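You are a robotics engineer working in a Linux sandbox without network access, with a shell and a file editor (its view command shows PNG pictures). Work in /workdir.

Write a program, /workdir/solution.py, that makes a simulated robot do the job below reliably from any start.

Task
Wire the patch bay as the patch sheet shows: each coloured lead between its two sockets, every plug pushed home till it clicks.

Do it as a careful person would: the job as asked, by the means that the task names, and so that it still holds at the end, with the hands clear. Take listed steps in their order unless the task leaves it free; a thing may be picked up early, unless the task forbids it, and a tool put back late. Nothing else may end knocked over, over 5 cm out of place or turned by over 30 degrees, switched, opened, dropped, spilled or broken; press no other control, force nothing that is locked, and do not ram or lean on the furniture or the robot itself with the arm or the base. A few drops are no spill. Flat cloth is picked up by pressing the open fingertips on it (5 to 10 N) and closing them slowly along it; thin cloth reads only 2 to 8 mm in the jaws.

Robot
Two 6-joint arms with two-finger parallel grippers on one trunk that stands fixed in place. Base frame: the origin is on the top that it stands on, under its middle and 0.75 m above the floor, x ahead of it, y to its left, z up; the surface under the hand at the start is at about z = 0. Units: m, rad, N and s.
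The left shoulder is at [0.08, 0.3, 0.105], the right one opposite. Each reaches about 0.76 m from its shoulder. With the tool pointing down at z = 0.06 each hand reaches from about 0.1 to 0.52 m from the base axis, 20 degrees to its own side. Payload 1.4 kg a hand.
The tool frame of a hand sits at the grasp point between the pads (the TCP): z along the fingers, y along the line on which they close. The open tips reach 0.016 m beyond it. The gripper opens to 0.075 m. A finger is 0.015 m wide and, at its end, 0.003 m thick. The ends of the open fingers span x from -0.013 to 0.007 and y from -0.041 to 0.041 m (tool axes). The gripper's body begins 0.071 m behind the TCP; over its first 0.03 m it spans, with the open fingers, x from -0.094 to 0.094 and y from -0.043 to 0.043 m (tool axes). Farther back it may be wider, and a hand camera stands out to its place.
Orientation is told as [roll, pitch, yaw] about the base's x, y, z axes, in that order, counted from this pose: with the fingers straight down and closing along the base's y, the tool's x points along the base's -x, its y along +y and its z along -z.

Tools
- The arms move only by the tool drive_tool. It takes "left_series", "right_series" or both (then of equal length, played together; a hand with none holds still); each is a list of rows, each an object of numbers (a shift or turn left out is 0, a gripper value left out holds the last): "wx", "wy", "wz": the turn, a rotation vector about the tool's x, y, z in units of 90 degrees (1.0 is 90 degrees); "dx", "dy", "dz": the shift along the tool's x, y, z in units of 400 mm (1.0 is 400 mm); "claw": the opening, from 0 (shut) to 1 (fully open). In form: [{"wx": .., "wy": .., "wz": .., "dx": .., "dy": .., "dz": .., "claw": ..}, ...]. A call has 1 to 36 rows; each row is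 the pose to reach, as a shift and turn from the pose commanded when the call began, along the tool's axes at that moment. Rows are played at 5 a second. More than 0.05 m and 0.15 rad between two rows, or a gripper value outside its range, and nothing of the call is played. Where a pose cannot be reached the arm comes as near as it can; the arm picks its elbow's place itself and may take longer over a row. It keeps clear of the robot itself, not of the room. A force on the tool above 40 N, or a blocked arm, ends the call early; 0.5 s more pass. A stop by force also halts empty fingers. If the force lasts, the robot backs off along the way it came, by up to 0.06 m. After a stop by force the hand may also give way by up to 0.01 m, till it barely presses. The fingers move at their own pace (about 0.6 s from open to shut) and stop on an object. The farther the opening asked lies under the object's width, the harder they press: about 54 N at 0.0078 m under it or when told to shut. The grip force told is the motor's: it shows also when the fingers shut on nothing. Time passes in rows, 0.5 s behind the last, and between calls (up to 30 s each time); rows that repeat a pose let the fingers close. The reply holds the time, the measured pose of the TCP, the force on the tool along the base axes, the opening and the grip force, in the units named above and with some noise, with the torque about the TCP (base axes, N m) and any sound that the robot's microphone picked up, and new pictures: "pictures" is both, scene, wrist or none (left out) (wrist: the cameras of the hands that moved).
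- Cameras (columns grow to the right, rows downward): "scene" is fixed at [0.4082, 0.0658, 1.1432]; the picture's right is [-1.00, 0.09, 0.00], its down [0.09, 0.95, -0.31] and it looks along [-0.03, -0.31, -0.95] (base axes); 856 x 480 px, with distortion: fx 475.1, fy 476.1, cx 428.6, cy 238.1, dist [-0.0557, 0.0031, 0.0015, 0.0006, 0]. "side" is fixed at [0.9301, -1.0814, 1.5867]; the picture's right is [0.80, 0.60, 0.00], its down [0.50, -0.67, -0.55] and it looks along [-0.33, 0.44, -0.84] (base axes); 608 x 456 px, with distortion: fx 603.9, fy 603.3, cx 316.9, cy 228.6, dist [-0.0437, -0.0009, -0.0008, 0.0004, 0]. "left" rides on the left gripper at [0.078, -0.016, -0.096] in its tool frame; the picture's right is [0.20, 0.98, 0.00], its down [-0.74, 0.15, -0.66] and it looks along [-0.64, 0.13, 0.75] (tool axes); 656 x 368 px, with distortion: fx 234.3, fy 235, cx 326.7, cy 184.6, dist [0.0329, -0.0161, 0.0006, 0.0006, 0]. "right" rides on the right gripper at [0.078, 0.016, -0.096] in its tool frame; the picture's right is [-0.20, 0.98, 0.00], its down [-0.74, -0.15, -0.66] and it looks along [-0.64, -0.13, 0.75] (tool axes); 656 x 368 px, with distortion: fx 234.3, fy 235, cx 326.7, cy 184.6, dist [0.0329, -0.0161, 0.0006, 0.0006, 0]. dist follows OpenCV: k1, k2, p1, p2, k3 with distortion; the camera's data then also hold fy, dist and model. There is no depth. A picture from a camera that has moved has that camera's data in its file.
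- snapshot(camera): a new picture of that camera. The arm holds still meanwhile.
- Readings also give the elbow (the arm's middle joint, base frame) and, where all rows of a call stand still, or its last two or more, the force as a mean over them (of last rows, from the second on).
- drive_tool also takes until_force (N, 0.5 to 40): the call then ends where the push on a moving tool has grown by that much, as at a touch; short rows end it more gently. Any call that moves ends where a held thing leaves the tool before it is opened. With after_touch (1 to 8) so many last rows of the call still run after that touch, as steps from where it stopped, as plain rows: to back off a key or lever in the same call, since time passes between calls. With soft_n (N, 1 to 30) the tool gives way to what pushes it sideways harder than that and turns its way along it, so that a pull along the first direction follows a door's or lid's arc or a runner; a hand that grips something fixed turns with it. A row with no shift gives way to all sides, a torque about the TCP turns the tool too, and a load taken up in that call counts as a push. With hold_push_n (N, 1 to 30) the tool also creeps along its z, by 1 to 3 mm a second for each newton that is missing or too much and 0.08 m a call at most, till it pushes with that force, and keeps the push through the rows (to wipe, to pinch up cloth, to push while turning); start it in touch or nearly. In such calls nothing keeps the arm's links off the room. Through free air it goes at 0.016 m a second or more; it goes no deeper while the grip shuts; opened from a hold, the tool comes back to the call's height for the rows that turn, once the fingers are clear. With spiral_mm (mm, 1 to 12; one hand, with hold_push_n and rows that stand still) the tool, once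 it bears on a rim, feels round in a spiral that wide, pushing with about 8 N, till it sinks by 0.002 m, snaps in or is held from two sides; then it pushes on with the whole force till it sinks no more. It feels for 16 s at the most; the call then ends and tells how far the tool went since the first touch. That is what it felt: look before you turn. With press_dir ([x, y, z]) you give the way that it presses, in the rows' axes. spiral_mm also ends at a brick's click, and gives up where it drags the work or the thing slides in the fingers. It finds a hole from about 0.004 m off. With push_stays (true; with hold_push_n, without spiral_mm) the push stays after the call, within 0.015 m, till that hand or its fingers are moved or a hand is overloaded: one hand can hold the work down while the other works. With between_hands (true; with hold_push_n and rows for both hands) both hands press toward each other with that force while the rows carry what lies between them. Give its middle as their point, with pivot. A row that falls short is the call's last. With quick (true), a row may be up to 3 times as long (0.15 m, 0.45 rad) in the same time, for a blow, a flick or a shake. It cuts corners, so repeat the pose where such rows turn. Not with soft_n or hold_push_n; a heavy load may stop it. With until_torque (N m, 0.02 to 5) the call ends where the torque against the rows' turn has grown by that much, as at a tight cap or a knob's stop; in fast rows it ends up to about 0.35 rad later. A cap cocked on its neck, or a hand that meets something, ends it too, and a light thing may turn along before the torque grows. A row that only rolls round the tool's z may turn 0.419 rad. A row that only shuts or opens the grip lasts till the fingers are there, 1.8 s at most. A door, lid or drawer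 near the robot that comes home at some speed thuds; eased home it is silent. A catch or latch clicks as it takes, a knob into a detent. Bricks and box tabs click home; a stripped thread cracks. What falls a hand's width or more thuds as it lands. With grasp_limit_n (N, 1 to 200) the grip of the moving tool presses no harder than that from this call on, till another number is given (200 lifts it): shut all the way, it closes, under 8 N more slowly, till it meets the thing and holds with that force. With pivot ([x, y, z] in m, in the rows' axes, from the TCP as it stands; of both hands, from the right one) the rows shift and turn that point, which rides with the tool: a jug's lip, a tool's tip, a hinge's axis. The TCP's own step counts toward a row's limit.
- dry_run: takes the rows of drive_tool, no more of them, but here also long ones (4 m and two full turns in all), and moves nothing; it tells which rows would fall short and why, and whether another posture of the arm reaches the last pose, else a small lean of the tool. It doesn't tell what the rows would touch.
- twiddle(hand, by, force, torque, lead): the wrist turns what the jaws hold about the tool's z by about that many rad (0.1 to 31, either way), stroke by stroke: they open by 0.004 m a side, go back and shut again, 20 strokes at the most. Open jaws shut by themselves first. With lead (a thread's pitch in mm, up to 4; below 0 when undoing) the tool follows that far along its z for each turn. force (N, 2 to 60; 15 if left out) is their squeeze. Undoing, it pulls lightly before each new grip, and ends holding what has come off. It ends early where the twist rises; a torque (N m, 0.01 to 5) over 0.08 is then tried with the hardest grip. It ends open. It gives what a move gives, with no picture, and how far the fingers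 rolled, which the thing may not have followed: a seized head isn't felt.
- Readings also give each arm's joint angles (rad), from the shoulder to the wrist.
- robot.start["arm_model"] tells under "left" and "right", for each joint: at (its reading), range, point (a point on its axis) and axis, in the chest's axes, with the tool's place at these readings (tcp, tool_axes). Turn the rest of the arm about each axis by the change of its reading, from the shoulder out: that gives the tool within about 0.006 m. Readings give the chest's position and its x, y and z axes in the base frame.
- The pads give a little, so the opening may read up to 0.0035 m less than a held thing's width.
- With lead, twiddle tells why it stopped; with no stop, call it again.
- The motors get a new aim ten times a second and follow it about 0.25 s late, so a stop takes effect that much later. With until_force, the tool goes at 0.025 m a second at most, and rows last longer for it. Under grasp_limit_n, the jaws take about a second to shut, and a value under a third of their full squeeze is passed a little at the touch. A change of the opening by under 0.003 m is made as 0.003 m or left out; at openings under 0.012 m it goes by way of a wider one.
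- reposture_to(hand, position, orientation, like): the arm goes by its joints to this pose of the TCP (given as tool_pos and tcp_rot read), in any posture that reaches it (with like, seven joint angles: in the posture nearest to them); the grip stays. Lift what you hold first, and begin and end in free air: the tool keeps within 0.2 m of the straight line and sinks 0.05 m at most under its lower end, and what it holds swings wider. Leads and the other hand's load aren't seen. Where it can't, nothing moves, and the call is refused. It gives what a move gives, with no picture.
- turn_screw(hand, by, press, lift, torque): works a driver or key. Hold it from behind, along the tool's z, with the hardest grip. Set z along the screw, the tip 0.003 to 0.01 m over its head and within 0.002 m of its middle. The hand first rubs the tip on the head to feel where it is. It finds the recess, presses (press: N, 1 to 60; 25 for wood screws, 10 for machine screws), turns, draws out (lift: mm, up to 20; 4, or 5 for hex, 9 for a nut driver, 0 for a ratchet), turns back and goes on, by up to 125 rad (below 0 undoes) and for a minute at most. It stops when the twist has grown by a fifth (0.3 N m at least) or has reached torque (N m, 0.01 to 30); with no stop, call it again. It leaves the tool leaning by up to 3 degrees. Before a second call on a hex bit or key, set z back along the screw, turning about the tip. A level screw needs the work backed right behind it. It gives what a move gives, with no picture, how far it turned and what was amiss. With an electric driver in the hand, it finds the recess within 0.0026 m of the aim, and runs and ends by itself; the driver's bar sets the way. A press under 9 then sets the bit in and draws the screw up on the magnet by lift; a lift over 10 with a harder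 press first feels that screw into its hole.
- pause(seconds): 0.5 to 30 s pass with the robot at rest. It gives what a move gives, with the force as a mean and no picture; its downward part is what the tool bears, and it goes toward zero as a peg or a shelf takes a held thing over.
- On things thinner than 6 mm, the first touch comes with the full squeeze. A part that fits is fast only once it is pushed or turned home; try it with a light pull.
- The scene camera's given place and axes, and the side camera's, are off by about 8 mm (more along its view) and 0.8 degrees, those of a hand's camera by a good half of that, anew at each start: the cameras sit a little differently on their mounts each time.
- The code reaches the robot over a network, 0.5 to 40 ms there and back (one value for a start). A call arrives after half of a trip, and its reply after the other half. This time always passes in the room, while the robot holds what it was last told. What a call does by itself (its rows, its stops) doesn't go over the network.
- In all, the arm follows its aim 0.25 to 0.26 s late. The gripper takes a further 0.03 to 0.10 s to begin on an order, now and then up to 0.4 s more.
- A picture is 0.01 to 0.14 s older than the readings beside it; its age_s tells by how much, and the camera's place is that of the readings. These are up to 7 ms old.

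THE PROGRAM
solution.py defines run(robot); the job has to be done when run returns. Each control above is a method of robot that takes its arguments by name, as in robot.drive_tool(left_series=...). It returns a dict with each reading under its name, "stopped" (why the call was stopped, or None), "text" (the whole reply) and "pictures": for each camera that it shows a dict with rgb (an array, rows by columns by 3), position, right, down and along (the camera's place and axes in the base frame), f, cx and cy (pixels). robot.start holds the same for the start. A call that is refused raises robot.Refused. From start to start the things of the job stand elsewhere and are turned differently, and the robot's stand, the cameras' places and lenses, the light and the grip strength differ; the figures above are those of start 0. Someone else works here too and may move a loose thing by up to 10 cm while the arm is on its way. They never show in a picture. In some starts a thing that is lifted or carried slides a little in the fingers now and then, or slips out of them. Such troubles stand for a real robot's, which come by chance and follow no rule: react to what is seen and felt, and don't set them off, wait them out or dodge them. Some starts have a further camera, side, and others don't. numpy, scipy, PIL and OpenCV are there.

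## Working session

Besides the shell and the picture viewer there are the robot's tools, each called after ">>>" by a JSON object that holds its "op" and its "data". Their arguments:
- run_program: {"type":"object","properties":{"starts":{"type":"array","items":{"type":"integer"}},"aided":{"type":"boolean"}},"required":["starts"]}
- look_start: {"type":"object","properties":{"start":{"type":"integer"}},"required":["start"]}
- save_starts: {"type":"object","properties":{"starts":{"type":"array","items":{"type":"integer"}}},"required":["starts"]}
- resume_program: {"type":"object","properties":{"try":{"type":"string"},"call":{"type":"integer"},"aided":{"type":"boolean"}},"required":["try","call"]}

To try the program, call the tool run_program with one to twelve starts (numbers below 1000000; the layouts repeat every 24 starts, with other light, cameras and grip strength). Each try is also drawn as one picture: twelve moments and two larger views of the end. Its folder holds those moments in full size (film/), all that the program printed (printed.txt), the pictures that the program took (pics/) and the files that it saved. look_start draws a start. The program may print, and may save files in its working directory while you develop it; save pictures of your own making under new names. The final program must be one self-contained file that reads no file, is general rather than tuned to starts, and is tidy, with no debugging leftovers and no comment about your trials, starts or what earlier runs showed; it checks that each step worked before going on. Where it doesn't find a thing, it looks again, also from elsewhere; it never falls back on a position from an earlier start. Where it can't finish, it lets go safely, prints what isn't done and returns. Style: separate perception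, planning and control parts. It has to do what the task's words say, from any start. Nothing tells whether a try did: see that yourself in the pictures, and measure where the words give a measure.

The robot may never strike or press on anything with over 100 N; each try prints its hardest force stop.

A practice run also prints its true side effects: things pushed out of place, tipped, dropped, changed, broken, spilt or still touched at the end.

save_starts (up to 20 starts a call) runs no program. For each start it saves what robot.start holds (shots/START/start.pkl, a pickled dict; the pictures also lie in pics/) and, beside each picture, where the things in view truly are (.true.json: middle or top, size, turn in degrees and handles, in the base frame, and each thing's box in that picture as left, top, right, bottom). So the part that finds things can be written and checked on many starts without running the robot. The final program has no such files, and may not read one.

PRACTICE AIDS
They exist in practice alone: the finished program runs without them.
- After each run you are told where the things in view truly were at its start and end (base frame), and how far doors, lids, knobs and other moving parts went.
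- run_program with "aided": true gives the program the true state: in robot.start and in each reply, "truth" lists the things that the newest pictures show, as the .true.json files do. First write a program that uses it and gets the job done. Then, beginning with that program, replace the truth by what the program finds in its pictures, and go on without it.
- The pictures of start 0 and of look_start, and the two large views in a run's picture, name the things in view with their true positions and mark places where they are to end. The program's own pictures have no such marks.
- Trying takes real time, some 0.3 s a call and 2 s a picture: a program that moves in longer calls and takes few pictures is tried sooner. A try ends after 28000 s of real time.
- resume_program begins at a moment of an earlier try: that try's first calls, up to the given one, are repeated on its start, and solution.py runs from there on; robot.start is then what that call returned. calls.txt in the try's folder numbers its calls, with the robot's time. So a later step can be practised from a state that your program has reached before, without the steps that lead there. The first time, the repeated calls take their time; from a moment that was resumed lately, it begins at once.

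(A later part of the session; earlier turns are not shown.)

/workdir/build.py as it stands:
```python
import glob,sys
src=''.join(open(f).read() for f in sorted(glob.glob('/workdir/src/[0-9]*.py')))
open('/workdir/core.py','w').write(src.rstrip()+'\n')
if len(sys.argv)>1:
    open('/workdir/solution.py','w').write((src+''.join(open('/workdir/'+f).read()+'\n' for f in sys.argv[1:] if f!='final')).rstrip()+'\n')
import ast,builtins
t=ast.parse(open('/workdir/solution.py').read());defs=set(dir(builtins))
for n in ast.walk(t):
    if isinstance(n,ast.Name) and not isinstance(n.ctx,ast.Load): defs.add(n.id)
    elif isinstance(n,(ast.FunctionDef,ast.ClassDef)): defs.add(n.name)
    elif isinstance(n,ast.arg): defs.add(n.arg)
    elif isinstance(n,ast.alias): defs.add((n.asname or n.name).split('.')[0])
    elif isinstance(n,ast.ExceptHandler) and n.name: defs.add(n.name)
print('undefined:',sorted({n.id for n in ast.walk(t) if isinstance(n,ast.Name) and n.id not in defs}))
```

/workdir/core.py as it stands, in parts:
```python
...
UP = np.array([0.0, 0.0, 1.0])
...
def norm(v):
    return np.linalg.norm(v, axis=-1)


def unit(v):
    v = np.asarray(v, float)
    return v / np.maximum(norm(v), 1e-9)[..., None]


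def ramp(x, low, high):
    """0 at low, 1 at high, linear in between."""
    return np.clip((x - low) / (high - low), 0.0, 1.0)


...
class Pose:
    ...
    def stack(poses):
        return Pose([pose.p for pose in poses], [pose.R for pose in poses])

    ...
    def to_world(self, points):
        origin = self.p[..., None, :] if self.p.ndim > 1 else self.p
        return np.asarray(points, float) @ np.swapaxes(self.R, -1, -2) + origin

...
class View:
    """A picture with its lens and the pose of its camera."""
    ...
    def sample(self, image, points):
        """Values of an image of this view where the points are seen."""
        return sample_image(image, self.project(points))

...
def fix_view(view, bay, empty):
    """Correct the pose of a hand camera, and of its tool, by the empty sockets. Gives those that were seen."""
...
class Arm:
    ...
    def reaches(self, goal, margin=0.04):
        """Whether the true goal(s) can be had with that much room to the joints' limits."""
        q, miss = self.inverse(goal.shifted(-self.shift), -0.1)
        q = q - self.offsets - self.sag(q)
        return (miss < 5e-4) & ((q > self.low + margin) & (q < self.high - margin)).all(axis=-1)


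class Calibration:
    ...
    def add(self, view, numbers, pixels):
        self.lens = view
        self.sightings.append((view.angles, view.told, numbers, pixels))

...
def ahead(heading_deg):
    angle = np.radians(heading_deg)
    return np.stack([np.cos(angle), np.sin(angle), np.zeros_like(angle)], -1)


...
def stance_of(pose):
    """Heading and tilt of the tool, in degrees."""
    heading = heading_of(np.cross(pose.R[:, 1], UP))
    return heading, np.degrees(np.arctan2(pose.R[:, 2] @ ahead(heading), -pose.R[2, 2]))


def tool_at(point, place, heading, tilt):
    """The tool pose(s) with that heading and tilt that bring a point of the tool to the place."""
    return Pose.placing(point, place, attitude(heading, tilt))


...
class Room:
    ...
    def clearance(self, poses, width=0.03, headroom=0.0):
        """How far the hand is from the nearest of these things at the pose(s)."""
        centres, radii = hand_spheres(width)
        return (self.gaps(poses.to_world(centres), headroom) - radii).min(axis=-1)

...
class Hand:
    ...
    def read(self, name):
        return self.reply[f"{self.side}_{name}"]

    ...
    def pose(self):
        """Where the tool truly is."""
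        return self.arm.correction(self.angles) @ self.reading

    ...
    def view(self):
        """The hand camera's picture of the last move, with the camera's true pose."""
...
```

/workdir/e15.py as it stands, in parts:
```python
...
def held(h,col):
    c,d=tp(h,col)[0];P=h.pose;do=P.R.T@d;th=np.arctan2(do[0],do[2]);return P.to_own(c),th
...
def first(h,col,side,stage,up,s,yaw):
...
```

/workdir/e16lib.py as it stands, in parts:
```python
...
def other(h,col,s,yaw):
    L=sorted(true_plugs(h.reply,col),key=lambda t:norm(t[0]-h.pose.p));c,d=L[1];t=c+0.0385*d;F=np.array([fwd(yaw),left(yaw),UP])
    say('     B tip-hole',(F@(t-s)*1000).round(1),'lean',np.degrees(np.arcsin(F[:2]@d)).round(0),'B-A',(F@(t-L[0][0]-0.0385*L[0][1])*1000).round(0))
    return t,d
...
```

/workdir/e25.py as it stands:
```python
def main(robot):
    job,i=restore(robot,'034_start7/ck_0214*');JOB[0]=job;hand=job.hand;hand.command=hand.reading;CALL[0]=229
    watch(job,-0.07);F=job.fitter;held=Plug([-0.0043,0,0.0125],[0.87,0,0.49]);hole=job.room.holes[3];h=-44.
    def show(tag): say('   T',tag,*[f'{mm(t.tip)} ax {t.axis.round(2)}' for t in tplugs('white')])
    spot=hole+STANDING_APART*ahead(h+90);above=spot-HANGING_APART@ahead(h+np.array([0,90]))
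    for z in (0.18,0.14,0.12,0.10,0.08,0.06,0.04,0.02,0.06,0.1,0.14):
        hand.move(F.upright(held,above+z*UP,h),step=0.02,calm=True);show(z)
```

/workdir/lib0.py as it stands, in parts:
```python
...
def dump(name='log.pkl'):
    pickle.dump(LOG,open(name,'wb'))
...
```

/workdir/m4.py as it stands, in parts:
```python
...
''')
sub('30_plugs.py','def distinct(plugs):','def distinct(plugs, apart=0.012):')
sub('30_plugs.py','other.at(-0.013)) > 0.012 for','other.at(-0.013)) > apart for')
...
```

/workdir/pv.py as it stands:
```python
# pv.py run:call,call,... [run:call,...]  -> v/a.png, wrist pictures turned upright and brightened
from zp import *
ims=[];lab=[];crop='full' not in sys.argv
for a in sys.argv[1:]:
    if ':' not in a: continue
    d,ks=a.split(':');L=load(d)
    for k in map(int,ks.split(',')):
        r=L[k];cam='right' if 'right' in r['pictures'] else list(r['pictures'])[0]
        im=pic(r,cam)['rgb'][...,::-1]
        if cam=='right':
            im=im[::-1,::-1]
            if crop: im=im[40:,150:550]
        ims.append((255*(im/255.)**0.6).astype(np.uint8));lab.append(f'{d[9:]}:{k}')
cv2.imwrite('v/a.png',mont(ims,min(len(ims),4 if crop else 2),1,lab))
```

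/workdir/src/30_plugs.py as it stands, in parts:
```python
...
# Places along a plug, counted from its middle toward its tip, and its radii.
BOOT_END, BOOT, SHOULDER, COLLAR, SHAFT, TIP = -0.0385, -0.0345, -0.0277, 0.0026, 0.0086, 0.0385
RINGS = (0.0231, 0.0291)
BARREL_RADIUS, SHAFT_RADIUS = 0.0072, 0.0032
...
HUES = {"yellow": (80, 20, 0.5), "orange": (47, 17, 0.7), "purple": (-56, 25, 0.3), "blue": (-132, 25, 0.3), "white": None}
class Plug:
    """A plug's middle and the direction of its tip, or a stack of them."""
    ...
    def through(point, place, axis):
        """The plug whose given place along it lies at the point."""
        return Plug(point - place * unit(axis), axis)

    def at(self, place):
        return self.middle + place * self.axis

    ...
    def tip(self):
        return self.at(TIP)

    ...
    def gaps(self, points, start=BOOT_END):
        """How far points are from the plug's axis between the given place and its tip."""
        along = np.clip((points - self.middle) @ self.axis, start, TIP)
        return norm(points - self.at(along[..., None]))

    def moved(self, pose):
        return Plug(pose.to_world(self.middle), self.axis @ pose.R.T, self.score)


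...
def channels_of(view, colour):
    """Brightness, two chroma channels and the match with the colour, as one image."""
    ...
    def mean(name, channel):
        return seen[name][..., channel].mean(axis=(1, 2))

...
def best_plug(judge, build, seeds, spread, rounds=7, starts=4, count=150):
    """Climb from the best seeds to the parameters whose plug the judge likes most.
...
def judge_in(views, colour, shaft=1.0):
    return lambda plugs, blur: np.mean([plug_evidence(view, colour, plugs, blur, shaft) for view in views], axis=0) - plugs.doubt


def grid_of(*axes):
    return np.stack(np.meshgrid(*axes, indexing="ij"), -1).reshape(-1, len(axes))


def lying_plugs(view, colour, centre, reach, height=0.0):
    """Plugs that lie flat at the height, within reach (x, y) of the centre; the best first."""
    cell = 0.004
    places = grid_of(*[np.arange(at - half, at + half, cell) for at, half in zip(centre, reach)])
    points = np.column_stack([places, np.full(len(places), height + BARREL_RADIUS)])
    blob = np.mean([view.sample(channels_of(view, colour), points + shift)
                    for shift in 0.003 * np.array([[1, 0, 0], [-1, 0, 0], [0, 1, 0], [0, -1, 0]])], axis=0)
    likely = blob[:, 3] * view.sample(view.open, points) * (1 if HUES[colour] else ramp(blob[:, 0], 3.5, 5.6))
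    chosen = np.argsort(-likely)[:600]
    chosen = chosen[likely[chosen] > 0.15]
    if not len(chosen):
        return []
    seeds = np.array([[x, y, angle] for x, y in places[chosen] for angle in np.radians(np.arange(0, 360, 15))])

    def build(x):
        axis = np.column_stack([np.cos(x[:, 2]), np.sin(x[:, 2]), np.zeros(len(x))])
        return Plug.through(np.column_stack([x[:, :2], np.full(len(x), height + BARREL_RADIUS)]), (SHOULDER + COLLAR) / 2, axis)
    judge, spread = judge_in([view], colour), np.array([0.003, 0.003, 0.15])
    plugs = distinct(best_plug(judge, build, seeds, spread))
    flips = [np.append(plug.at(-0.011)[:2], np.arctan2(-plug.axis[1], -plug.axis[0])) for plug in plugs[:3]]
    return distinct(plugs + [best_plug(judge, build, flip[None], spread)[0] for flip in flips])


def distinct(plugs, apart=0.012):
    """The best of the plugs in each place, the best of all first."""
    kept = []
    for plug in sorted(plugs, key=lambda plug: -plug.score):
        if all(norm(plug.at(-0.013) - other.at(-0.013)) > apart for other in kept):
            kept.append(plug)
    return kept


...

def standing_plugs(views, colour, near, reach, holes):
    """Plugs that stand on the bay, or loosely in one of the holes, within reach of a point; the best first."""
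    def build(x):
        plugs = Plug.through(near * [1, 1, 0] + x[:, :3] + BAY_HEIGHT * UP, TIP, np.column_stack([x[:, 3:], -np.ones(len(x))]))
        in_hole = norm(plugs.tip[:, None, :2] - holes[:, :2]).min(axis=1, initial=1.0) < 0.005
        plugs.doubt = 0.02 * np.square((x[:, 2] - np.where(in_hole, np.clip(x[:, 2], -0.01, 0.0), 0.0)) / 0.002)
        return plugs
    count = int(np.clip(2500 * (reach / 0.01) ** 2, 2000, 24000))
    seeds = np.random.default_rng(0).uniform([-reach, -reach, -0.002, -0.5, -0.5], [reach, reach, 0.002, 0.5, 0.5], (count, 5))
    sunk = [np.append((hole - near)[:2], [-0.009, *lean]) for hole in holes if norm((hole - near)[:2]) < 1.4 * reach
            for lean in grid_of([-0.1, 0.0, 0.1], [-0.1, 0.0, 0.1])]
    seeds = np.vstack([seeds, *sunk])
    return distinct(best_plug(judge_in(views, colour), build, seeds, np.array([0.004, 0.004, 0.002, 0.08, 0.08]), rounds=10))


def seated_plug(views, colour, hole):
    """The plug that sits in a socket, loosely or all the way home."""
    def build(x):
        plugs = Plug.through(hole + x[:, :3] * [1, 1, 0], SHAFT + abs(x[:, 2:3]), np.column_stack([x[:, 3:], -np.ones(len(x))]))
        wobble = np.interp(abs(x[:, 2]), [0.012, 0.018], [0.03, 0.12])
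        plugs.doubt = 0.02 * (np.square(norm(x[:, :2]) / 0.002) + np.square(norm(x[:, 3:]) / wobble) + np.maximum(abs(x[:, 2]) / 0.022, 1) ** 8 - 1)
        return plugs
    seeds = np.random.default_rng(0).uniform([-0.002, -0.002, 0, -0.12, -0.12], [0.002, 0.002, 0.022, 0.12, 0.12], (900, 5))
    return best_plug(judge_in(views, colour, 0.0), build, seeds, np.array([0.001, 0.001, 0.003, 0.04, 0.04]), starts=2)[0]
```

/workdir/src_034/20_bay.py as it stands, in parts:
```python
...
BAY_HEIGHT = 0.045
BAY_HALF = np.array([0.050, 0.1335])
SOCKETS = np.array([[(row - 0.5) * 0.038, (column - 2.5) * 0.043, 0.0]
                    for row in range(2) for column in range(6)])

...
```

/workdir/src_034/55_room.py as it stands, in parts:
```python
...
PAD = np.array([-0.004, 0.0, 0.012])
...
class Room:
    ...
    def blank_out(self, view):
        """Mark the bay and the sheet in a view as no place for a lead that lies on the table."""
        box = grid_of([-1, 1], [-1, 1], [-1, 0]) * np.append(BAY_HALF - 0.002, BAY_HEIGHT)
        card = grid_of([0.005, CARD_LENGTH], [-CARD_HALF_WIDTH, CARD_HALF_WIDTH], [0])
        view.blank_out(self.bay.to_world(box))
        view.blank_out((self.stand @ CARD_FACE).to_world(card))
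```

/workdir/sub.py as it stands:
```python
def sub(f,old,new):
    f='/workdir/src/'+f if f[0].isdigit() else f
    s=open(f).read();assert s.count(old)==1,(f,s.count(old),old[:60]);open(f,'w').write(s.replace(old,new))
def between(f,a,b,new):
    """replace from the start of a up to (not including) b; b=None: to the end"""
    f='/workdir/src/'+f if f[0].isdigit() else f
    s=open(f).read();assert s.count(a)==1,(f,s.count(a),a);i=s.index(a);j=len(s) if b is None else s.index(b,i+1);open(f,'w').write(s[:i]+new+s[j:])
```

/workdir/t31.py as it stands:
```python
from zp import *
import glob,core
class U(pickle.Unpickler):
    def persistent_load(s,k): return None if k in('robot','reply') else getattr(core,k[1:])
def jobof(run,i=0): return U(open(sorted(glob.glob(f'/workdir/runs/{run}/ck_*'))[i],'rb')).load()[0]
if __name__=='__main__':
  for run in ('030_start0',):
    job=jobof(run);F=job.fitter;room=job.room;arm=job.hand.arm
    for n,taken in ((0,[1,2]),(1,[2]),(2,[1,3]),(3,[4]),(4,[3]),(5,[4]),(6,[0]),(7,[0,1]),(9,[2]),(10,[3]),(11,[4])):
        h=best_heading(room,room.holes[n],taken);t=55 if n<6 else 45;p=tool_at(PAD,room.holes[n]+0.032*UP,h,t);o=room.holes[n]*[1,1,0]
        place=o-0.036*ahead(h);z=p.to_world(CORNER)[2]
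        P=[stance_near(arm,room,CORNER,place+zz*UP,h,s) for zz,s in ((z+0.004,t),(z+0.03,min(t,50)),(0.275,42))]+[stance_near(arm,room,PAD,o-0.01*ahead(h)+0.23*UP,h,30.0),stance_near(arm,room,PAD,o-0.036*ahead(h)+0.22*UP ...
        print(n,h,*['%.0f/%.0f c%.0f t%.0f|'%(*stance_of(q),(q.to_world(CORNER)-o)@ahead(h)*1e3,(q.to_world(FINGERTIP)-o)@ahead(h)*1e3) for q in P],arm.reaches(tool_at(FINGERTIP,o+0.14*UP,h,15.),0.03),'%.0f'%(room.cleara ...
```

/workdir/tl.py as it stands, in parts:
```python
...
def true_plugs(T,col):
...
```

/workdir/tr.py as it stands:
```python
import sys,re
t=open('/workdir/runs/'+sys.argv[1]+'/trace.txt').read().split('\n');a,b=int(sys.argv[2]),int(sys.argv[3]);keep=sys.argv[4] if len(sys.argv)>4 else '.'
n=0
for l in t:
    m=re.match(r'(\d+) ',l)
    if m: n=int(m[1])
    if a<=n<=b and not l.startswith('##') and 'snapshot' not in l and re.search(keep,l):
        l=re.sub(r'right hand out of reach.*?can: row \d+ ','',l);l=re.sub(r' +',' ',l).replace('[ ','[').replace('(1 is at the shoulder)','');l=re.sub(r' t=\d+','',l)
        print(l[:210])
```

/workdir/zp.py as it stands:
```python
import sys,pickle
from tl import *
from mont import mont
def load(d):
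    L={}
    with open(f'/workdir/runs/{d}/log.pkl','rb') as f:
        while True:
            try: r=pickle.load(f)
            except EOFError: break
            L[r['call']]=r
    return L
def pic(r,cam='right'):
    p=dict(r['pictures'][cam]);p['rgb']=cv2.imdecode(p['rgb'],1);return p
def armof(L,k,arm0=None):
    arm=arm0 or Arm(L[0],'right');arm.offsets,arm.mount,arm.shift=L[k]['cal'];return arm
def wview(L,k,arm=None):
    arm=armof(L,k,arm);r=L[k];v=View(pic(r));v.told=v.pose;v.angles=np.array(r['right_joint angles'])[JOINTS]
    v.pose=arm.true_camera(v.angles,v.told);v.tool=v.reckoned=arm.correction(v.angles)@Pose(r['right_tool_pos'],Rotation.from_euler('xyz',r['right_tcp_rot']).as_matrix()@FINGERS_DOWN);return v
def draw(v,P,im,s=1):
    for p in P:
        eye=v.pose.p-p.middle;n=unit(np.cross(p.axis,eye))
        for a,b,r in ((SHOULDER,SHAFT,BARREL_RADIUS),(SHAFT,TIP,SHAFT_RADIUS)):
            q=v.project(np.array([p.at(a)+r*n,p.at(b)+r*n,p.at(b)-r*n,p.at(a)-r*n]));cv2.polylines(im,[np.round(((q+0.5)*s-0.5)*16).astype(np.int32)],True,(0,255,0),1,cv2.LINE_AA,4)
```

```bash
cd /workdir; python3 pv.py 036_start23:255,307,318,322 036_start11:119,131,250,269 full
```

```text
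(no output)
```

View /workdir/v/a.png

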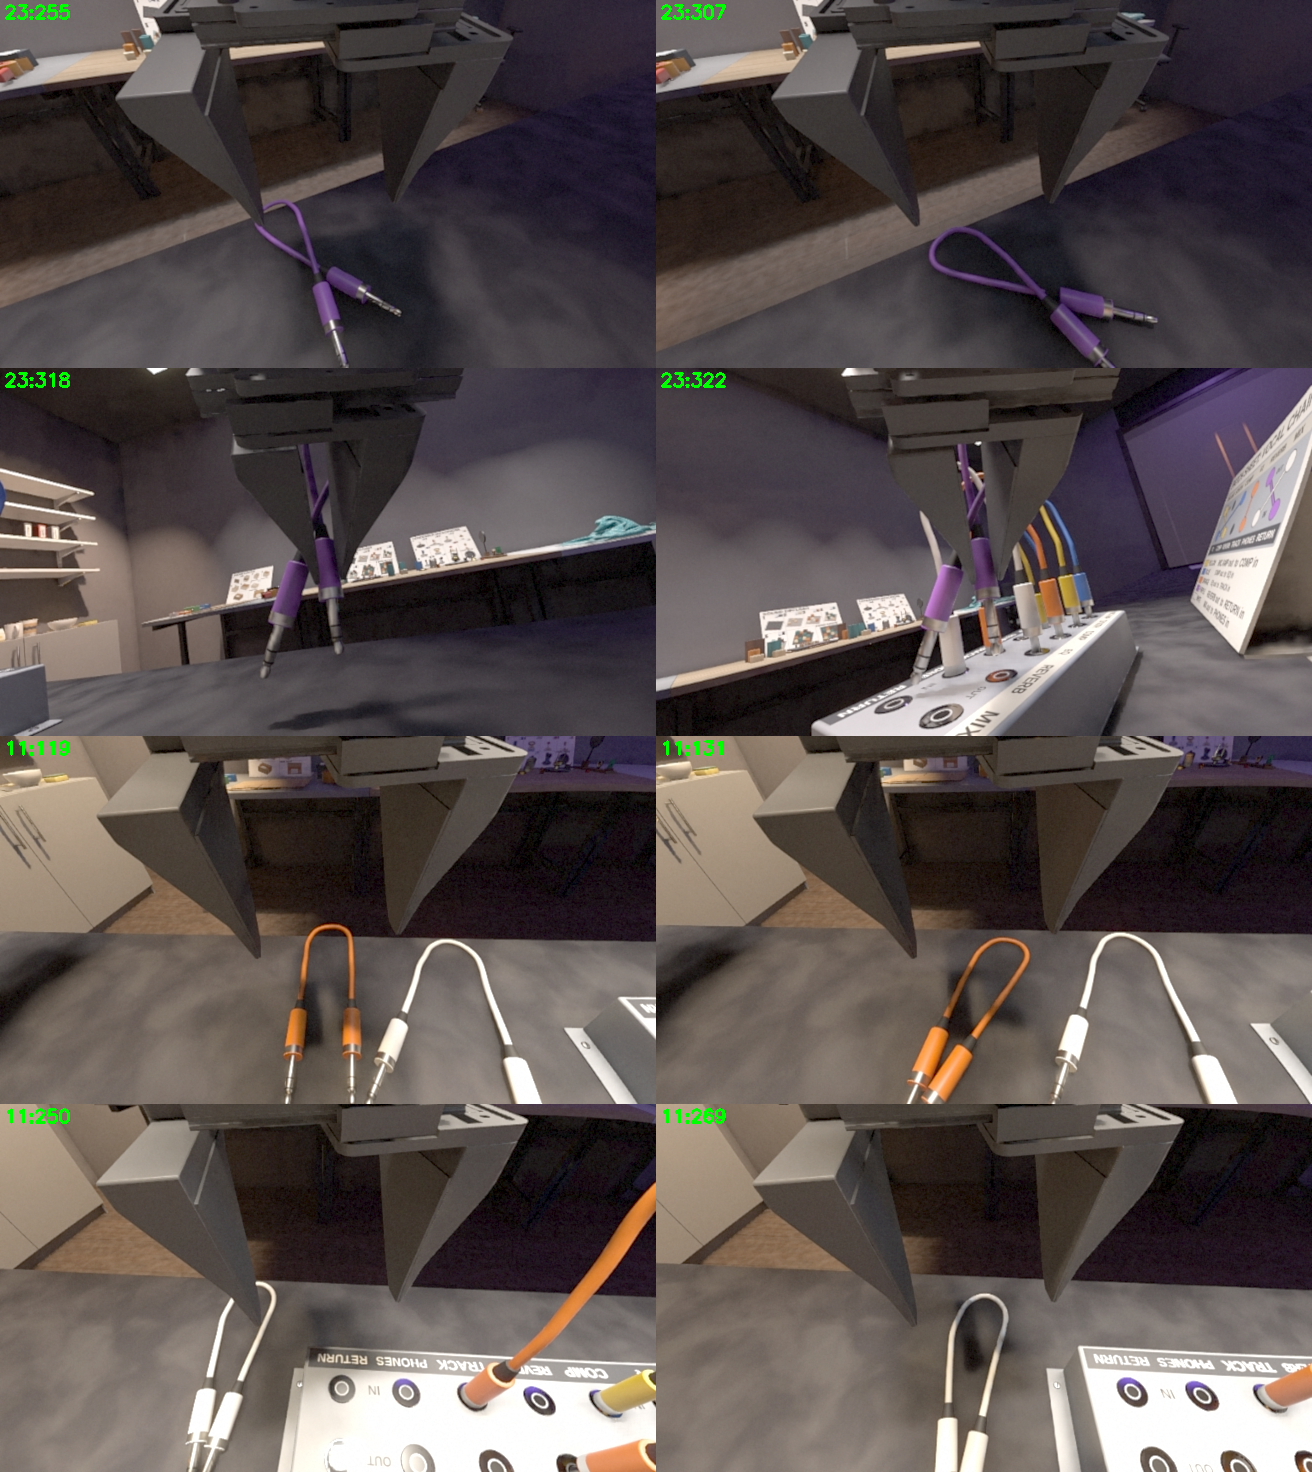

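```bash
cd /workdir; cat tl.py | head -30; cat > t34.py <<'EOF'
# collect lying-plug test cases from logs
from t31 import *
import re
cases=[]
for run in sorted(glob.glob('runs/03[146]_*')):
    run=run[5:];L=load(run);job=jobof(run);T=open(f'runs/{run}/trace.txt').read().split('\n');n=0;arm=None;seen=set()
    for l in T:
        m=re.match(r'(\d+) ',l)
        if m: n=int(m[1])
        m=re.match(r'\s+lying_plugs (\w+)',l)
        if not m or (n,m[1]) in seen: continue
        seen.add((n,m[1]));r=L[n];col=m[1]
        kind='scene' if 'scene' in r['pictures'] else 'close' if r['tag'].endswith('pinch') else 'find'
        if col!='white' and (n%3 or kind=='scene' and n%2): continue
        cases.append((run,n,col,kind))
    for n in [k for k in L if 0<k<12 and 'scene' in L[k]['pictures']]: cases.append((run,n,'white','scene'))
pickle.dump(cases,open('cases.pkl','wb'))
import collections;print(collections.Counter((c[3],c[2]=='white') for c in cases))
EOF
python3 t34.py
```

```text
import pickle,json,glob,os
from core import *
np.set_printoptions(precision=3,suppress=True,linewidth=200)
COLS=['purple','yellow','white','blue','orange']
def axis(t):
    y=np.radians(t['yaw']);k=np.radians(t['tilt'])
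    return np.array([-np.sin(y)*np.sin(k),np.cos(y)*np.sin(k),-np.cos(k)])
def true_plugs(T,col):
    out=[];K=[np.array(t['corners']) for t in T if t['name']==col+' patch lead']
    for t in T:
        if t['name']!=col+' jack plug': continue
        c=np.array(t['centre']);d=axis(t)
        if K:
            k=K[0][np.argmin(abs(norm(K[0]-c)-0.0385))]
            if abs(norm(k-c)-0.0385)<0.003:
                e=unit(c-k);tl=np.radians(t['tilt']);d=np.append(unit(e[:2])*np.sin(tl),-np.cos(tl)) if norm(e[:2])>1e-6 else e
        out.append((c,d))
    return out
def start(i): return pickle.load(open(f'/workdir/shots/{i}/start.pkl','rb'))
def truth(i):
    T=[]
    for n in('scene','side','right','left'):
        f=f'/workdir/shots/{i}/pics/000_{n}.true.json'
        if os.path.exists(f):
            for t in json.load(open(f))['things']:
                if not any(t['name']==u['name'] and t['centre']==u['centre'] for u in T): T.append(t)
    return T
Counter({('scene', True): 68, ('close', False): 55, ('find', True): 39, ('close', True): 38, ('scene', False): 30, ('find', False): 25})
```

```bash
cd /workdir; cp -r src src_036; cat > m5.py <<'EOF'
from sub import *
between('30_plugs.py','def lying_plugs(','def distinct(','''def cable_evidence(view, colour, lines):
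    """From 0 to 1: how well the view shows a cable along the best of the lines, which are rows of points."""
    across = unit(np.cross(np.gradient(lines, axis=-2), lines - view.pose.p))
    middle, left, right = (view.sample(channels_of(view, colour), lines + shift * across) for shift in (0.0, -0.0055, 0.0055))
    contrast = middle - np.maximum(left, right)
    ridge = ramp(contrast[..., 3], 0.05, 0.45) if HUES[colour] else ramp(contrast[..., 0], 0.03, 0.35) * middle[..., 3]
    return np.where(view.sample(view.open, lines) > 0.5, ridge, 0.4).mean(axis=-1).max()


def trailing_cables(plug):
    """Lines along which the cable may leave a lying plug."""
    aside, skew, bend = grid_of([-0.002, 0.0, 0.002], np.arange(-0.24, 0.25, 0.06), np.arange(-12, 12.1, 1.5)).T[..., None]
    run = np.arange(0.005, 0.06, 0.005)
    off = aside + skew * run + bend * run ** 2
    return plug.at(BOOT_END - run[:, None]) + off[..., None] * np.cross(plug.axis, UP) - 0.003 * UP


def hanging_side(view, colour, held):
    """To which side of the upright plug in the jaws its cable hangs down: 1 left, -1 right, 0 if that isn't plain."""
    drop = np.arange(0.0, 0.055, 0.005)[:, None]
    top = held.moved(view.tool).at(COLLAR)
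    aside, slant = grid_of(np.arange(0.018, 0.1, 0.0015), np.arange(-0.4, 0.41, 0.05)).T[..., None, None]
    left, right = (cable_evidence(view, colour, top - drop * UP + side * (aside + slant * drop) * view.tool.R[:, 1]) for side in (1, -1))
    return int(np.sign(left - right)) if abs(left - right) > 0.3 else 0


def lying_plugs(view, colour, centre, reach):
    """Plugs that lie flat on the table within reach (x, y) of the centre; the best first."""
    places = grid_of(*[np.arange(at - half, at + half, 0.004) for at, half in zip(centre, reach)], [BARREL_RADIUS])
    ring = np.column_stack([np.cos(np.arange(8) * np.pi / 4), np.sin(np.arange(8) * np.pi / 4), np.zeros(8)])
    blob = view.sample(channels_of(view, colour), places[:, None] + 0.003 * ring[::2]).mean(axis=1)
    likely = blob[:, 3] * view.sample(view.open, places)
    if not HUES[colour]:
        around = np.sort(view.sample(view.grey, places[:, None] + 0.016 * ring), axis=1)[:, 4]
        likely *= ramp(blob[:, 0], 3.5, 5.6) * ramp(blob[:, 0] - around, 0.1, 0.8)
    chosen = np.argsort(-likely)[:600]
    chosen = chosen[likely[chosen] > 0.15]
    if not len(chosen):
        return []
    seeds = np.array([[x, y, angle] for x, y, _ in places[chosen] for angle in np.radians(np.arange(0, 360, 15))])

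    def build(x):
        axis = np.column_stack([np.cos(x[:, 2]), np.sin(x[:, 2]), np.zeros(len(x))])
        return Plug.through(np.column_stack([x[:, :2], np.full(len(x), BARREL_RADIUS)]), BARREL, axis)
    judge, spread = judge_in([view], colour), np.array([0.003, 0.003, 0.15])
    plugs = best_plug(judge, build, seeds, spread, starts=6)
    flips = [np.append(plug.at(BARREL)[:2], np.arctan2(-plug.axis[1], -plug.axis[0])) for plug in distinct(plugs)[:3]]
    plugs += [best_plug(judge, build, flip[None], spread)[0] for flip in flips]
    for plug in plugs:
        plug.raw = plug.score
        plug.cable = cable_evidence(view, colour, trailing_cables(plug))
        plug.score += 0.3 * (plug.cable - 0.8)
    return distinct([plug for plug in plugs if view.sample(view.open, plug.at(BARREL)) > 0.5])


''')
sub('30_plugs.py','BOOT_END, BOOT, SHOULDER, COLLAR, SHAFT, TIP = -0.0385, -0.0345, -0.0277, 0.0026, 0.0086, 0.0385','BOOT_END, BOOT, SHOULDER, BARREL, COLLAR, SHAFT, TIP = -0.0385, -0.0345, -0.0277, -0.0125, 0.0026, 0.0086, 0.0385')
sub('30_plugs.py','norm(plug.at(-0.013) - other.at(-0.013))','norm(plug.at(BARREL) - other.at(BARREL))')
sub('55_room.py','''        view.blank_out(self.bay.to_world(box))
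''','''        foot = grid_of([-1, 1], [-1, 1], [-1]) * np.append(BAY_HALF + [0.0, BAY_FOOT], BAY_HEIGHT - 0.002)
        view.blank_out(self.bay.to_world(box))
        view.blank_out(self.bay.to_world(foot))
''')
sub('20_bay.py','BAY_HALF = np.array([0.050, 0.1335])\n','BAY_HALF = np.array([0.050, 0.1335])\nBAY_FOOT = 0.014\n')
EOF
python3 m5.py; python3 build.py; cat > t35.py <<'EOF'
from t31 import *
import time
cases=pickle.load(open('cases.pkl','rb'));last=None;out=[];t0=time.time()
for run,n,col,kind in cases:
    if run!=last: L=load(run);job=jobof(run);room=job.room;arm=job.hand.arm;last=run
    r=L[n];T=[p for p in true_plugs(r['truth'],col)]
    if kind=='scene':
        v=View(pic(r,'scene'));v.pose=job.scout.scene_fix@v.pose;c,re=room.bay.p[:2]+[0,0.06],(0.19,0.55)
    else:
        v=wview(L,n,arm);c=v.tool.to_world([0.025,0,0.11] if kind=='find' else PAD)[:2];re=(0.14,0.18) if kind=='find' else (0.03,0.03)
    room.blank_out(v);P=lying_plugs(v,col,c,re);got=set()
    for i,p in enumerate(P[:3]):
        d=[norm((p.at(BARREL)-(c+BARREL*a))[:2]) for c,a in T];j=int(np.argmin(d)) if d else -1
        lab='F' if j<0 or d[j]>0.012 else 'T' if p.axis@T[j][1]>0.8 else 'flip'
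        out.append((run,n,col,kind,i,lab,p.raw,p.cable,p.score,room.gaps(p.at(BARREL))))
pickle.dump(out,open('out35.pkl','wb'));print(time.time()-t0)
for kind in ('scene','find','close'):
  for w in (True,False):
    for lab in ('T','F','flip'):
        a=np.array([o[6:9] for o in out if o[3]==kind and (o[2]=='white')==w and o[5]==lab])
        if len(a): print(kind,'white' if w else 'col',lab,len(a),*[np.percentile(a[:,i],[0,5,25,50] if lab=='T' else [50,75,95,100]).round(2) for i in range(3)])
EOF
python3 t35.py
```

```text
undefined: []
56.39915585517883
scene white T 112 [0.78 0.93 1.01 1.05] [0.09 0.51 1.   1.  ] [0.57 0.95 1.03 1.1 ]
scene white F 56 [0.84 0.9  0.96 0.99] [0.28 0.41 1.   1.  ] [0.68 0.8  0.97 1.  ]
scene white flip 1 [0.81 0.81 0.81 0.81] [0.4 0.4 0.4 0.4] [0.69 0.69 0.69 0.69]
scene col T 42 [0.5  0.78 0.84 0.92] [0.   0.   0.09 0.41] [0.29 0.56 0.72 0.81]
scene col F 27 [0.53 0.73 0.8  0.87] [0.32 0.71 1.   1.  ] [0.53 0.59 0.66 0.71]
scene col flip 1 [0.55 0.55 0.55 0.55] [0. 0. 0. 0.] [0.31 0.31 0.31 0.31]
find white T 56 [0.61 0.65 0.93 1.  ] [0.51 0.71 1.   1.  ] [0.67 0.71 0.98 1.04]
find white F 16 [0.73 0.75 0.8  0.84] [0.32 0.4  0.61 0.88] [0.59 0.64 0.7  0.75]
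find white flip 10 [0.8  0.82 0.83 0.83] [0.36 0.4  0.4  0.4 ] [0.67 0.68 0.69 0.69]
find col T 40 [0.4  0.71 0.9  0.96] [0.15 0.6  0.96 1.  ] [0.21 0.77 0.96 1.  ]
find col F 6 [0.54 0.59 0.61 0.62] [0.17 0.37 0.48 0.51] [0.36 0.45 0.5  0.51]
find col flip 4 [0.76 0.79 0.8  0.8 ] [1. 1. 1. 1.] [0.8  0.82 0.86 0.86]
close white T 50 [0.6  0.75 0.88 1.  ] [0.06 0.13 0.47 0.79] [0.51 0.73 0.85 0.95]
close white F 9 [0.57 0.59 0.63 0.63] [0.36 0.4  0.49 0.54] [0.44 0.47 0.5  0.52]
close white flip 2 [0.6  0.68 0.74 0.76] [0.19 0.23 0.26 0.27] [0.41 0.51 0.58 0.6 ]
close col T 58 [0.72 0.8  0.86 0.93] [0.13 0.27 0.79 1.  ] [0.62 0.7  0.86 0.96]
close col F 16 [0.49 0.56 0.6  0.62] [0.53 0.73 1.   1.  ] [0.42 0.47 0.51 0.58]
close col flip 1 [0.93 0.93 0.93 0.93] [1. 1. 1. 1.] [0.99 0.99 0.99 0.99]
```

```bash
cd /workdir; python3 - <<'EOF'
import pickle
out=pickle.load(open('out35.pkl','rb'))
for o in out:
    if (o[5]!='T' and o[8]>0.8) or (o[5]=='T' and o[3]=='find' and o[8]<0.8): print(o[0][:11],*o[1:6],*[round(float(x),2) for x in o[6:]])
EOF
```

```text
031_start1 10 white scene 0 F 0.93 0.38 0.81 0.22
031_start4 3 white scene 2 F 0.87 0.71 0.84 0.08
034_start8 10 white scene 2 F 0.99 0.19 0.81 0.08
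036_start11 135 orange find 2 T 0.4 0.15 0.21 0.23
036_start11 150 orange find 0 flip 0.8 1.0 0.86 0.23
036_start11 150 orange find 1 T 0.58 1.0 0.64 0.22
036_start11 171 orange find 0 T 0.73 1.0 0.79 0.13
036_start11 177 orange find 0 flip 0.78 0.9 0.81 0.12
036_start11 177 orange find 1 T 0.72 1.0 0.78 0.13
036_start11 269 white find 1 T 0.64 0.99 0.69 0.07
036_start11 273 white scene 2 F 0.9 1.0 0.96 0.11
036_start11 275 white find 2 T 0.63 1.0 0.69 0.07
036_start11 285 white find 1 T 0.65 1.0 0.71 0.07
036_start11 291 white scene 2 F 0.89 0.99 0.95 0.1
036_start11 297 white scene 2 F 0.89 1.0 0.95 0.11
036_start11 312 white scene 2 F 0.91 1.0 0.97 0.11
036_start11 318 white scene 2 F 0.91 1.0 0.97 0.11
036_start11 320 white find 2 T 0.61 1.0 0.67 0.07
036_start11 334 white scene 2 F 0.91 1.0 0.96 0.11
036_start18 168 white scene 2 F 0.96 0.95 1.0 0.24
036_start18 3 white scene 2 F 0.94 0.94 0.98 0.24
036_start18 10 white scene 0 F 0.95 0.97 1.0 0.24
036_start22 21 blue close 0 flip 0.93 1.0 0.99 0.11
036_start22 10 white scene 0 F 0.96 0.29 0.8 0.17
```

```bash
cd /workdir; cat > m6.py <<'EOF'
from sub import *
sub('30_plugs.py','''    contrast = middle - np.maximum(left, right)
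    ridge = ramp(contrast[..., 3], 0.05, 0.45) if HUES[colour] else ramp(contrast[..., 0], 0.03, 0.35) * middle[..., 3]
''','''    if HUES[colour]:
        hue, _, least = HUES[colour]
        weights, tint = np.array([0, np.cos(np.radians(hue)), np.sin(np.radians(hue)), 0]) / least, 1.0
    else:
        weights, tint = np.array([1.4, 0, 0, 0]), middle[..., 3]
    ridge = tint * ramp(middle @ weights - np.maximum(left @ weights, right @ weights), 0.05, 0.5)
''')
sub('30_plugs.py','''def lying_plugs(view, colour, centre, reach):
    """Plugs that lie flat on the table within reach (x, y) of the centre; the best first."""''','''def lying_plugs(view, colour, centre, reach, cable_weight=0.3):
    """Plugs that lie flat on the table within reach (x, y) of the centre; the best first."""''')
sub('30_plugs.py','''        plug.raw = plug.score
        plug.cable = cable_evidence(view, colour, trailing_cables(plug))
        plug.score += 0.3 * (plug.cable - 0.8)
''','''        plug.score += cable_weight * (cable_evidence(view, colour, trailing_cables(plug)) - 0.9)
''')
between('30_plugs.py','def standing_plugs(','def seated_plug(','''def standing_plugs(view, colour, near, reach, holes, most_lean=27):
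    """Plugs whose tips rest on the bay, or loosely in one of the holes, within reach of a point; the best first."""
    def build(x):
        lean = np.maximum(norm(x[:, 3:]), 1e-6)[:, None]
        plugs = Plug.through(near * [1, 1, 0] + x[:, :3] + BAY_HEIGHT * UP, TIP, np.column_stack([x[:, 3:] * np.sin(lean) / lean, -np.cos(lean)]))
        in_hole = norm(plugs.tip[:, None, :2] - holes[:, :2]).min(axis=1, initial=1.0) < 0.005
        rise = x[:, 2] - SHAFT_RADIUS * (1 - np.cos(lean[:, 0]))
        plugs.doubt = 0.02 * np.square((rise - np.where(in_hole, np.clip(rise, -0.01, 0.0), 0.0)) / 0.002)
        return plugs
    most = np.radians(most_lean)
    count = int(np.clip(1.2e8 * (reach * most) ** 2, 2000, 300000))
    seeds = np.random.default_rng(0).uniform([-reach, -reach, -0.002, -most, -most], [reach, reach, 0.002, most, most], (count, 5))
    seeds = seeds[norm(seeds[:, 3:]) < most + 0.15]
    image, plugs = channels_of(view, colour), build(seeds)
    skin, boot = (view.sample(image, np.stack([plugs.at(place) for place in places])).mean(axis=0) for places in ((-0.021, -0.004), (BOOT,)))
    seeds = seeds[np.argsort(-skin[:, 3] - 0.5 * ramp(skin[:, 0] - boot[:, 0], -0.3, 1.0))[:20000]]
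    sunk = [np.append((hole - near)[:2], [-0.009, *lean]) for hole in holes if norm((hole - near)[:2]) < 1.4 * reach
            for lean in grid_of([-0.1, 0.0, 0.1], [-0.1, 0.0, 0.1])]
    seeds = np.vstack([seeds, *sunk])
    return distinct(best_plug(judge_in([view], colour), build, seeds, np.array([0.004, 0.004, 0.002, 0.08, 0.08]), rounds=10))


''')
EOF
python3 m6.py; python3 build.py; cat > t36.py <<'EOF'
from t31 import *
import re,time
for run in ('034_start7','036_start16','036_start23','036_start15','031_start1','036_start19'):
    L=load(run);job=jobof(run);room=job.room;arm=job.hand.arm;n=0
    for l in open(f'runs/{run}/trace.txt'):
        m=re.match(r'(\d+) ',l)
        if m: n=int(m[1])
        m=re.match(r'\s+standing_plugs (\w+)',l)
        if not m or not L[n]['tag'].endswith('land'): continue
        col=m[1];r=L[n];v=wview(L,n,arm);empty=[i for i in range(12) if i not in r['filled']];fix_view(v,room.bay,empty)
        h,_=stance_of(v.tool);A=v.tool.to_world(PAD);spot=A+0.057*ahead(h+90)
        T=sorted(true_plugs(r['truth'],col),key=lambda t:-norm(t[0]-A))[0];T=Plug(*T)
        if T.lean<10 and run!='036_start15': continue
        s=f'{run[4:]} {n} {col} T {T.middle*1e3}/{T.lean:.0f}'
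        for reach,lean in ((0.035,27),(0.06,65)):
            t=time.time();P=[p for p in standing_plugs(v,col,spot,reach,room.holes[empty],lean) if norm((p.at(BARREL)-A)[:2])>0.02]
            if P: p=P[0];s+=f' | {p.score:.2f} l{p.lean:.0f} e{norm(p.at(BARREL)-T.at(BARREL))*1e3:.0f}'
            else: s+=' | none'
        print(re.sub(r'\.\d+(?=[ \]])(?=[^/]*/)','',s),f'{time.time()-t:.1f}s')
EOF
python3 t36.py
```

```text
undefined: []
start7 231 white T [ 319. -258.   67.]/56 | 0.72 l11 e64 | 0.90 l48 e7 0.6s
start7 235 white T [ 319. -258.   68.]/55 | 0.76 l33 e75 | 0.89 l60 e22 0.5s
start7 239 white T [ 320. -259.   67.]/57 | 0.83 l32 e77 | 0.88 l49 e14 0.5s
start7 242 white T [ 298. -250.   60.]/69 | 0.77 l9 e46 | 0.84 l60 e31 0.6s
start16 82 yellow T [ 326. -323.   83.]/11 | 1.19 l6 e1 | 1.19 l6 e1 0.6s
start23 212 white T [ 325. -236.   83.]/12 | 1.28 l10 e2 | 1.28 l10 e2 0.6s
start23 322 purple T [ 291. -204.   85.]/28 | 0.93 l27 e14 | 0.94 l26 e2 0.5s
start23 325 purple T [ 293. -206.   86.]/28 | 0.88 l27 e1 | 0.88 l27 e2 0.5s
start23 328 purple T [ 292. -204.   85.]/27 | 0.96 l26 e1 | 0.86 l31 e14 0.6s
start23 355 purple T [ 301. -219.   99.]/35 | 0.64 l24 e48 | 0.69 l16 e39 0.5s
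start23 359 purple T [ 294. -237.   98.]/33 | none | 0.69 l6 e27 0.5s
start15 31 blue T [ 316. -352.   83.]/5 | 1.25 l5 e2 | 1.25 l5 e2 0.7s
start15 81 yellow T [ 316. -309.   84.]/3 | 1.29 l3 e1 | 1.29 l3 e1 0.6s
start15 144 orange T [ 310. -268.   74.]/2 | 1.26 l4 e3 | 1.26 l4 e3 0.5s
start15 203 white T [ 322. -227.   83.]/4 | 1.31 l4 e3 | 1.31 l4 e3 0.6s
start15 261 purple T [ 326. -193.   83.]/11 | 1.22 l7 e2 | 1.22 l7 e2 0.5s
start1 77 yellow T [ 310. -315.   83.]/11 | 1.29 l9 e1 | 1.29 l10 e1 0.7s
start19 28 blue T [ 263. -441.   38.]/23 | 0.64 l25 e55 | 0.67 l18 e56 0.7s
start19 32 blue T [ 239. -451.   37.]/16 | 0.61 l22 e76 | 0.63 l20 e76 0.6s
start19 36 blue T [ 260. -442.   79.]/30 | 0.62 l21 e36 | 1.13 l31 e8 0.7s
```

```bash
cd /workdir; python3 tr.py 034_start7 195 231 'take\.|<' | grep -v 'press\|withdraw\|boot' | cut -c1-130 | tail -42
```

```text
 < push_in 0.0158
 < seat P([307.4 -269.0 65.3] [-0.01 -0.01 -1. ] 1.07)
216 take.find_lead p=[205 -187 107] 15/0/-0 e=[-0 1 2] w=74.9 
217 take.find_lead p=[205 -187 107] 15/0/-0 e=[-0 1 2] w=74.9 
 < find_lead ((P([173.9 -162.4 7.2] [-1. 0.08 0. ] 1.07), P([168.8 -210.4 7.2] [-0.99 0.14 0. ] 0.99)), )
218 take.pinch p=[185 -212 69] -8/1/0 e=[2 1 2] w=28.5 
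219 take.pinch p=[186 -212 32] -8/1/0 e=[2 1 3] w=28.5 
220 take.pinch p=[185 -217 6] -2/-3/0 e=[-1 1 4] w=28.5 
221 take.pinch p=[185 -216 6] -1/-3/0 e=[-1 1 3] w=12.9 
 < pinch (P([8.4 -0.0 9.9] [1. -0. 0.06] 0.00), (P([172.3 -217.2 7.2] [-1. 0.02 0. ] 0.84), -0.0150, -1.2686, -3.0000), 1)
222 take.drag p=[157 -158 9] 39/-3/0 e=[0 1 2] w=12.9 
223 take.drag p=[157 -159 8] 40/-3/0 e=[-0 1 2] w=28.9 
 < drag P([147.5 -166.2 7.2] [-0.77 -0.64 -0. ] 0.00)
224 take.pinch p=[158 -157 32] 39/-34/-0 e=[-1 0 3] w=28.9 
225 take.pinch p=[161 -146 13] 34/-35/-0 e=[-2 -1 8] w=28.9 
226 take.pinch p=[160 -146 13] 34/-35/-0 e=[-2 -1 8] w=12.9 
 < pinch (P([6.4 0.0 19.5] [0.82 -0. 0.58] 0.00), (P([149.4 -152.8 7.2] [-0.83 -0.56 0. ] 0.99), -0.0150, 33.7805, -34.0000), 1)
227 take.lift p=[158 -174 81] 0/55/-0 e=[0 1 -1] w=12.9 
228 take.lift p=[179 -144 384] -16/59/41 e=[0 25 14] w=12.9 
 < lift P([-4.5 0.3 12.9] [0.85 -0.01 0.52] 0.84)
 < take P([-4.5 0.3 12.9] [0.85 -0.01 0.52] 0.84)
 < find_standing None
 < land (P([-4.2 0.2 12.3] [0.87 -0. 0.49] 1.04), None)
```

```bash
cd /workdir; python3 pv.py 034_start7:217,224,227,231 full
```

```text
(no output)
```

View /workdir/v/a.png

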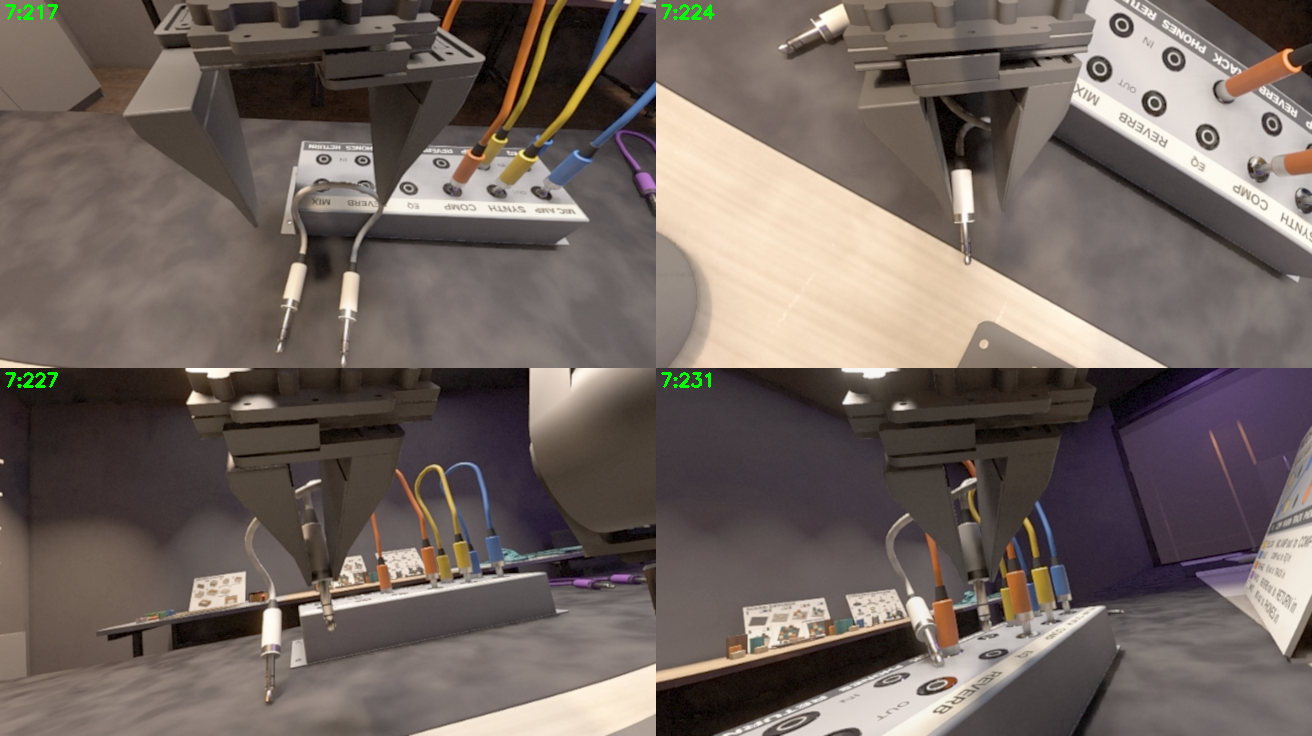

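```bash
cd /workdir; cat > t37.py <<'EOF'
from t31 import *
job=jobof('036_start12');arm=job.hand.arm;room=job.room
H=np.arange(-70,91,10.)
for z in (0.075,0.18,0.28,0.385):
    print('z',z)
    for x in (0.16,0.2,0.24,0.28,0.32,0.36):
        s=f'{x:.2f} '
        for y in (-0.65,-0.55,-0.45,-0.3,-0.2,-0.15,-0.1,0,0.1):
            P=tool_at(PAD,np.array([x,y,z]),H,55.);ok=arm.reaches(P,0.03)&(room.clearance(P)>0.005)
            s+=(f'{H[ok].min():4.0f}..{H[ok].max():<3.0f}'+('*' if np.diff(H[ok]).max(initial=0)>10 else ' ') if ok.any() else '    -     ')
        print(s)
st=job.picker.planner.stages;print(len(st));
for y in np.arange(-0.7,0.11,0.08):
    m=abs(st[:,1]-y)<0.04
    if m.any(): print(f'{y:.2f}',m.sum(),st[m,0].min().round(2),st[m,0].max().round(2),st[m,3].min(),st[m,3].max())
print(arm.low,arm.high)
EOF
python3 t37.py
```

```text
z 0.075
0.16     -         -         -         -         -        0..20    20..90 *  60..90    80..90  
0.20  -70..-70  -70..-70  -70..-70     -      -20..90 *   0..90 *  10..90    50..90   -10..90 *
0.24  -70..-50  -70..-50  -70..-50  -60..60 * -30..80 * -10..80 *  10..80    40..80   -10..90 *
0.28  -70..-30  -50..-20  -50..40 * -50..70 * -40..70   -40..70   -30..70 * -30..70 * -20..90 *
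0.32  -70..20   -40..40   -40..50   -30..50   -50..50   -50..50   -40..50   -30..70   -20..90  
0.36  -70..30   -30..40   -10..50     0..20   -60..20 * -50..20   -50..20   -30..70   -20..90  
z 0.18
0.16  -70..-60  -70..-60  -70..-30  -20..10    40..50    20..90    20..90    60..90    80..90  
0.20  -70..-40  -70..-40  -70..-20  -10..0     10..70     0..90    10..90    50..90    70..90  
0.24  -70..0    -70..10   -70..10   -40..40   -20..80   -10..90    10..90    40..90    50..90  
0.28  -70..10   -70..20   -70..30   -50..50   -30..80   -30..90   -10..90    20..90     0..90 *
0.32  -70..10   -70..20   -70..30   -60..60   -40..80   -30..90   -30..90   -20..90   -10..90  
0.36  -70..10   -70..30   -70..40   -70..60   -50..80   -40..90   -30..90   -20..90   -10..90  
z 0.28
0.16  -70..-20  -70..-20  -70..-40  -10..10    50..50    40..80    30..90    60..90    80..90  
0.20  -70..-20  -70..-10  -70..-20    0..0     20..50    20..80    20..90    50..90    70..90  
0.24  -70..-10  -70..-10  -70..0    -20..20     0..60     0..80    10..90    40..90    50..90  
0.28  -70..-10  -70..0    -70..10   -40..30   -10..60   -10..80   -10..90    20..90    10..90 *
0.32  -70..0    -70..10   -70..20   -40..40   -20..70   -20..80   -10..90     0..90    10..90  
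0.36  -70..0    -70..10   -70..20   -50..50   -30..70   -20..80   -20..90   -10..90    10..90  
z 0.385
0.16  -70..-50  -70..-50  -60..-60     -         -       60..60    50..80    60..90    80..90  
0.20  -70..-40  -70..-40  -60..-40     -         -       40..60    40..70    50..90    70..90  
0.24  -70..-40  -70..-30  -60..-30    0..0     20..40    30..60    30..70    40..90    60..80  
0.28  -70..-40  -70..-20  -60..-10  -10..10    10..40    10..60    20..70    30..80      -     
0.32  -60..-40  -70..-20  -60..-10  -20..20     0..40     0..60    10..70    30..70      -     
0.36     -      -70..-20  -60..0    -30..30   -10..50     0..50    10..60    30..60      -     
1117
-0.70 38 0.22 0.35 10.0 70.0
-0.62 185 0.2 0.35 0.0 70.0
-0.54 129 0.2 0.35 -20.0 70.0
-0.46 83 0.2 0.35 -70.0 60.0
-0.38 1 0.18 0.18 -70.0 -70.0
-0.22 3 0.16 0.16 60.0 70.0
-0.14 105 0.16 0.35 -50.0 70.0
-0.06 199 0.16 0.35 -70.0 70.0
0.02 266 0.16 0.35 -70.0 20.0
0.10 108 0.16 0.35 -70.0 0.0
[-2.583 -1.536  0.035 -1.536  0.035 -2.059] [3.019 2.059 3.054 1.536 3.107 2.059]
```

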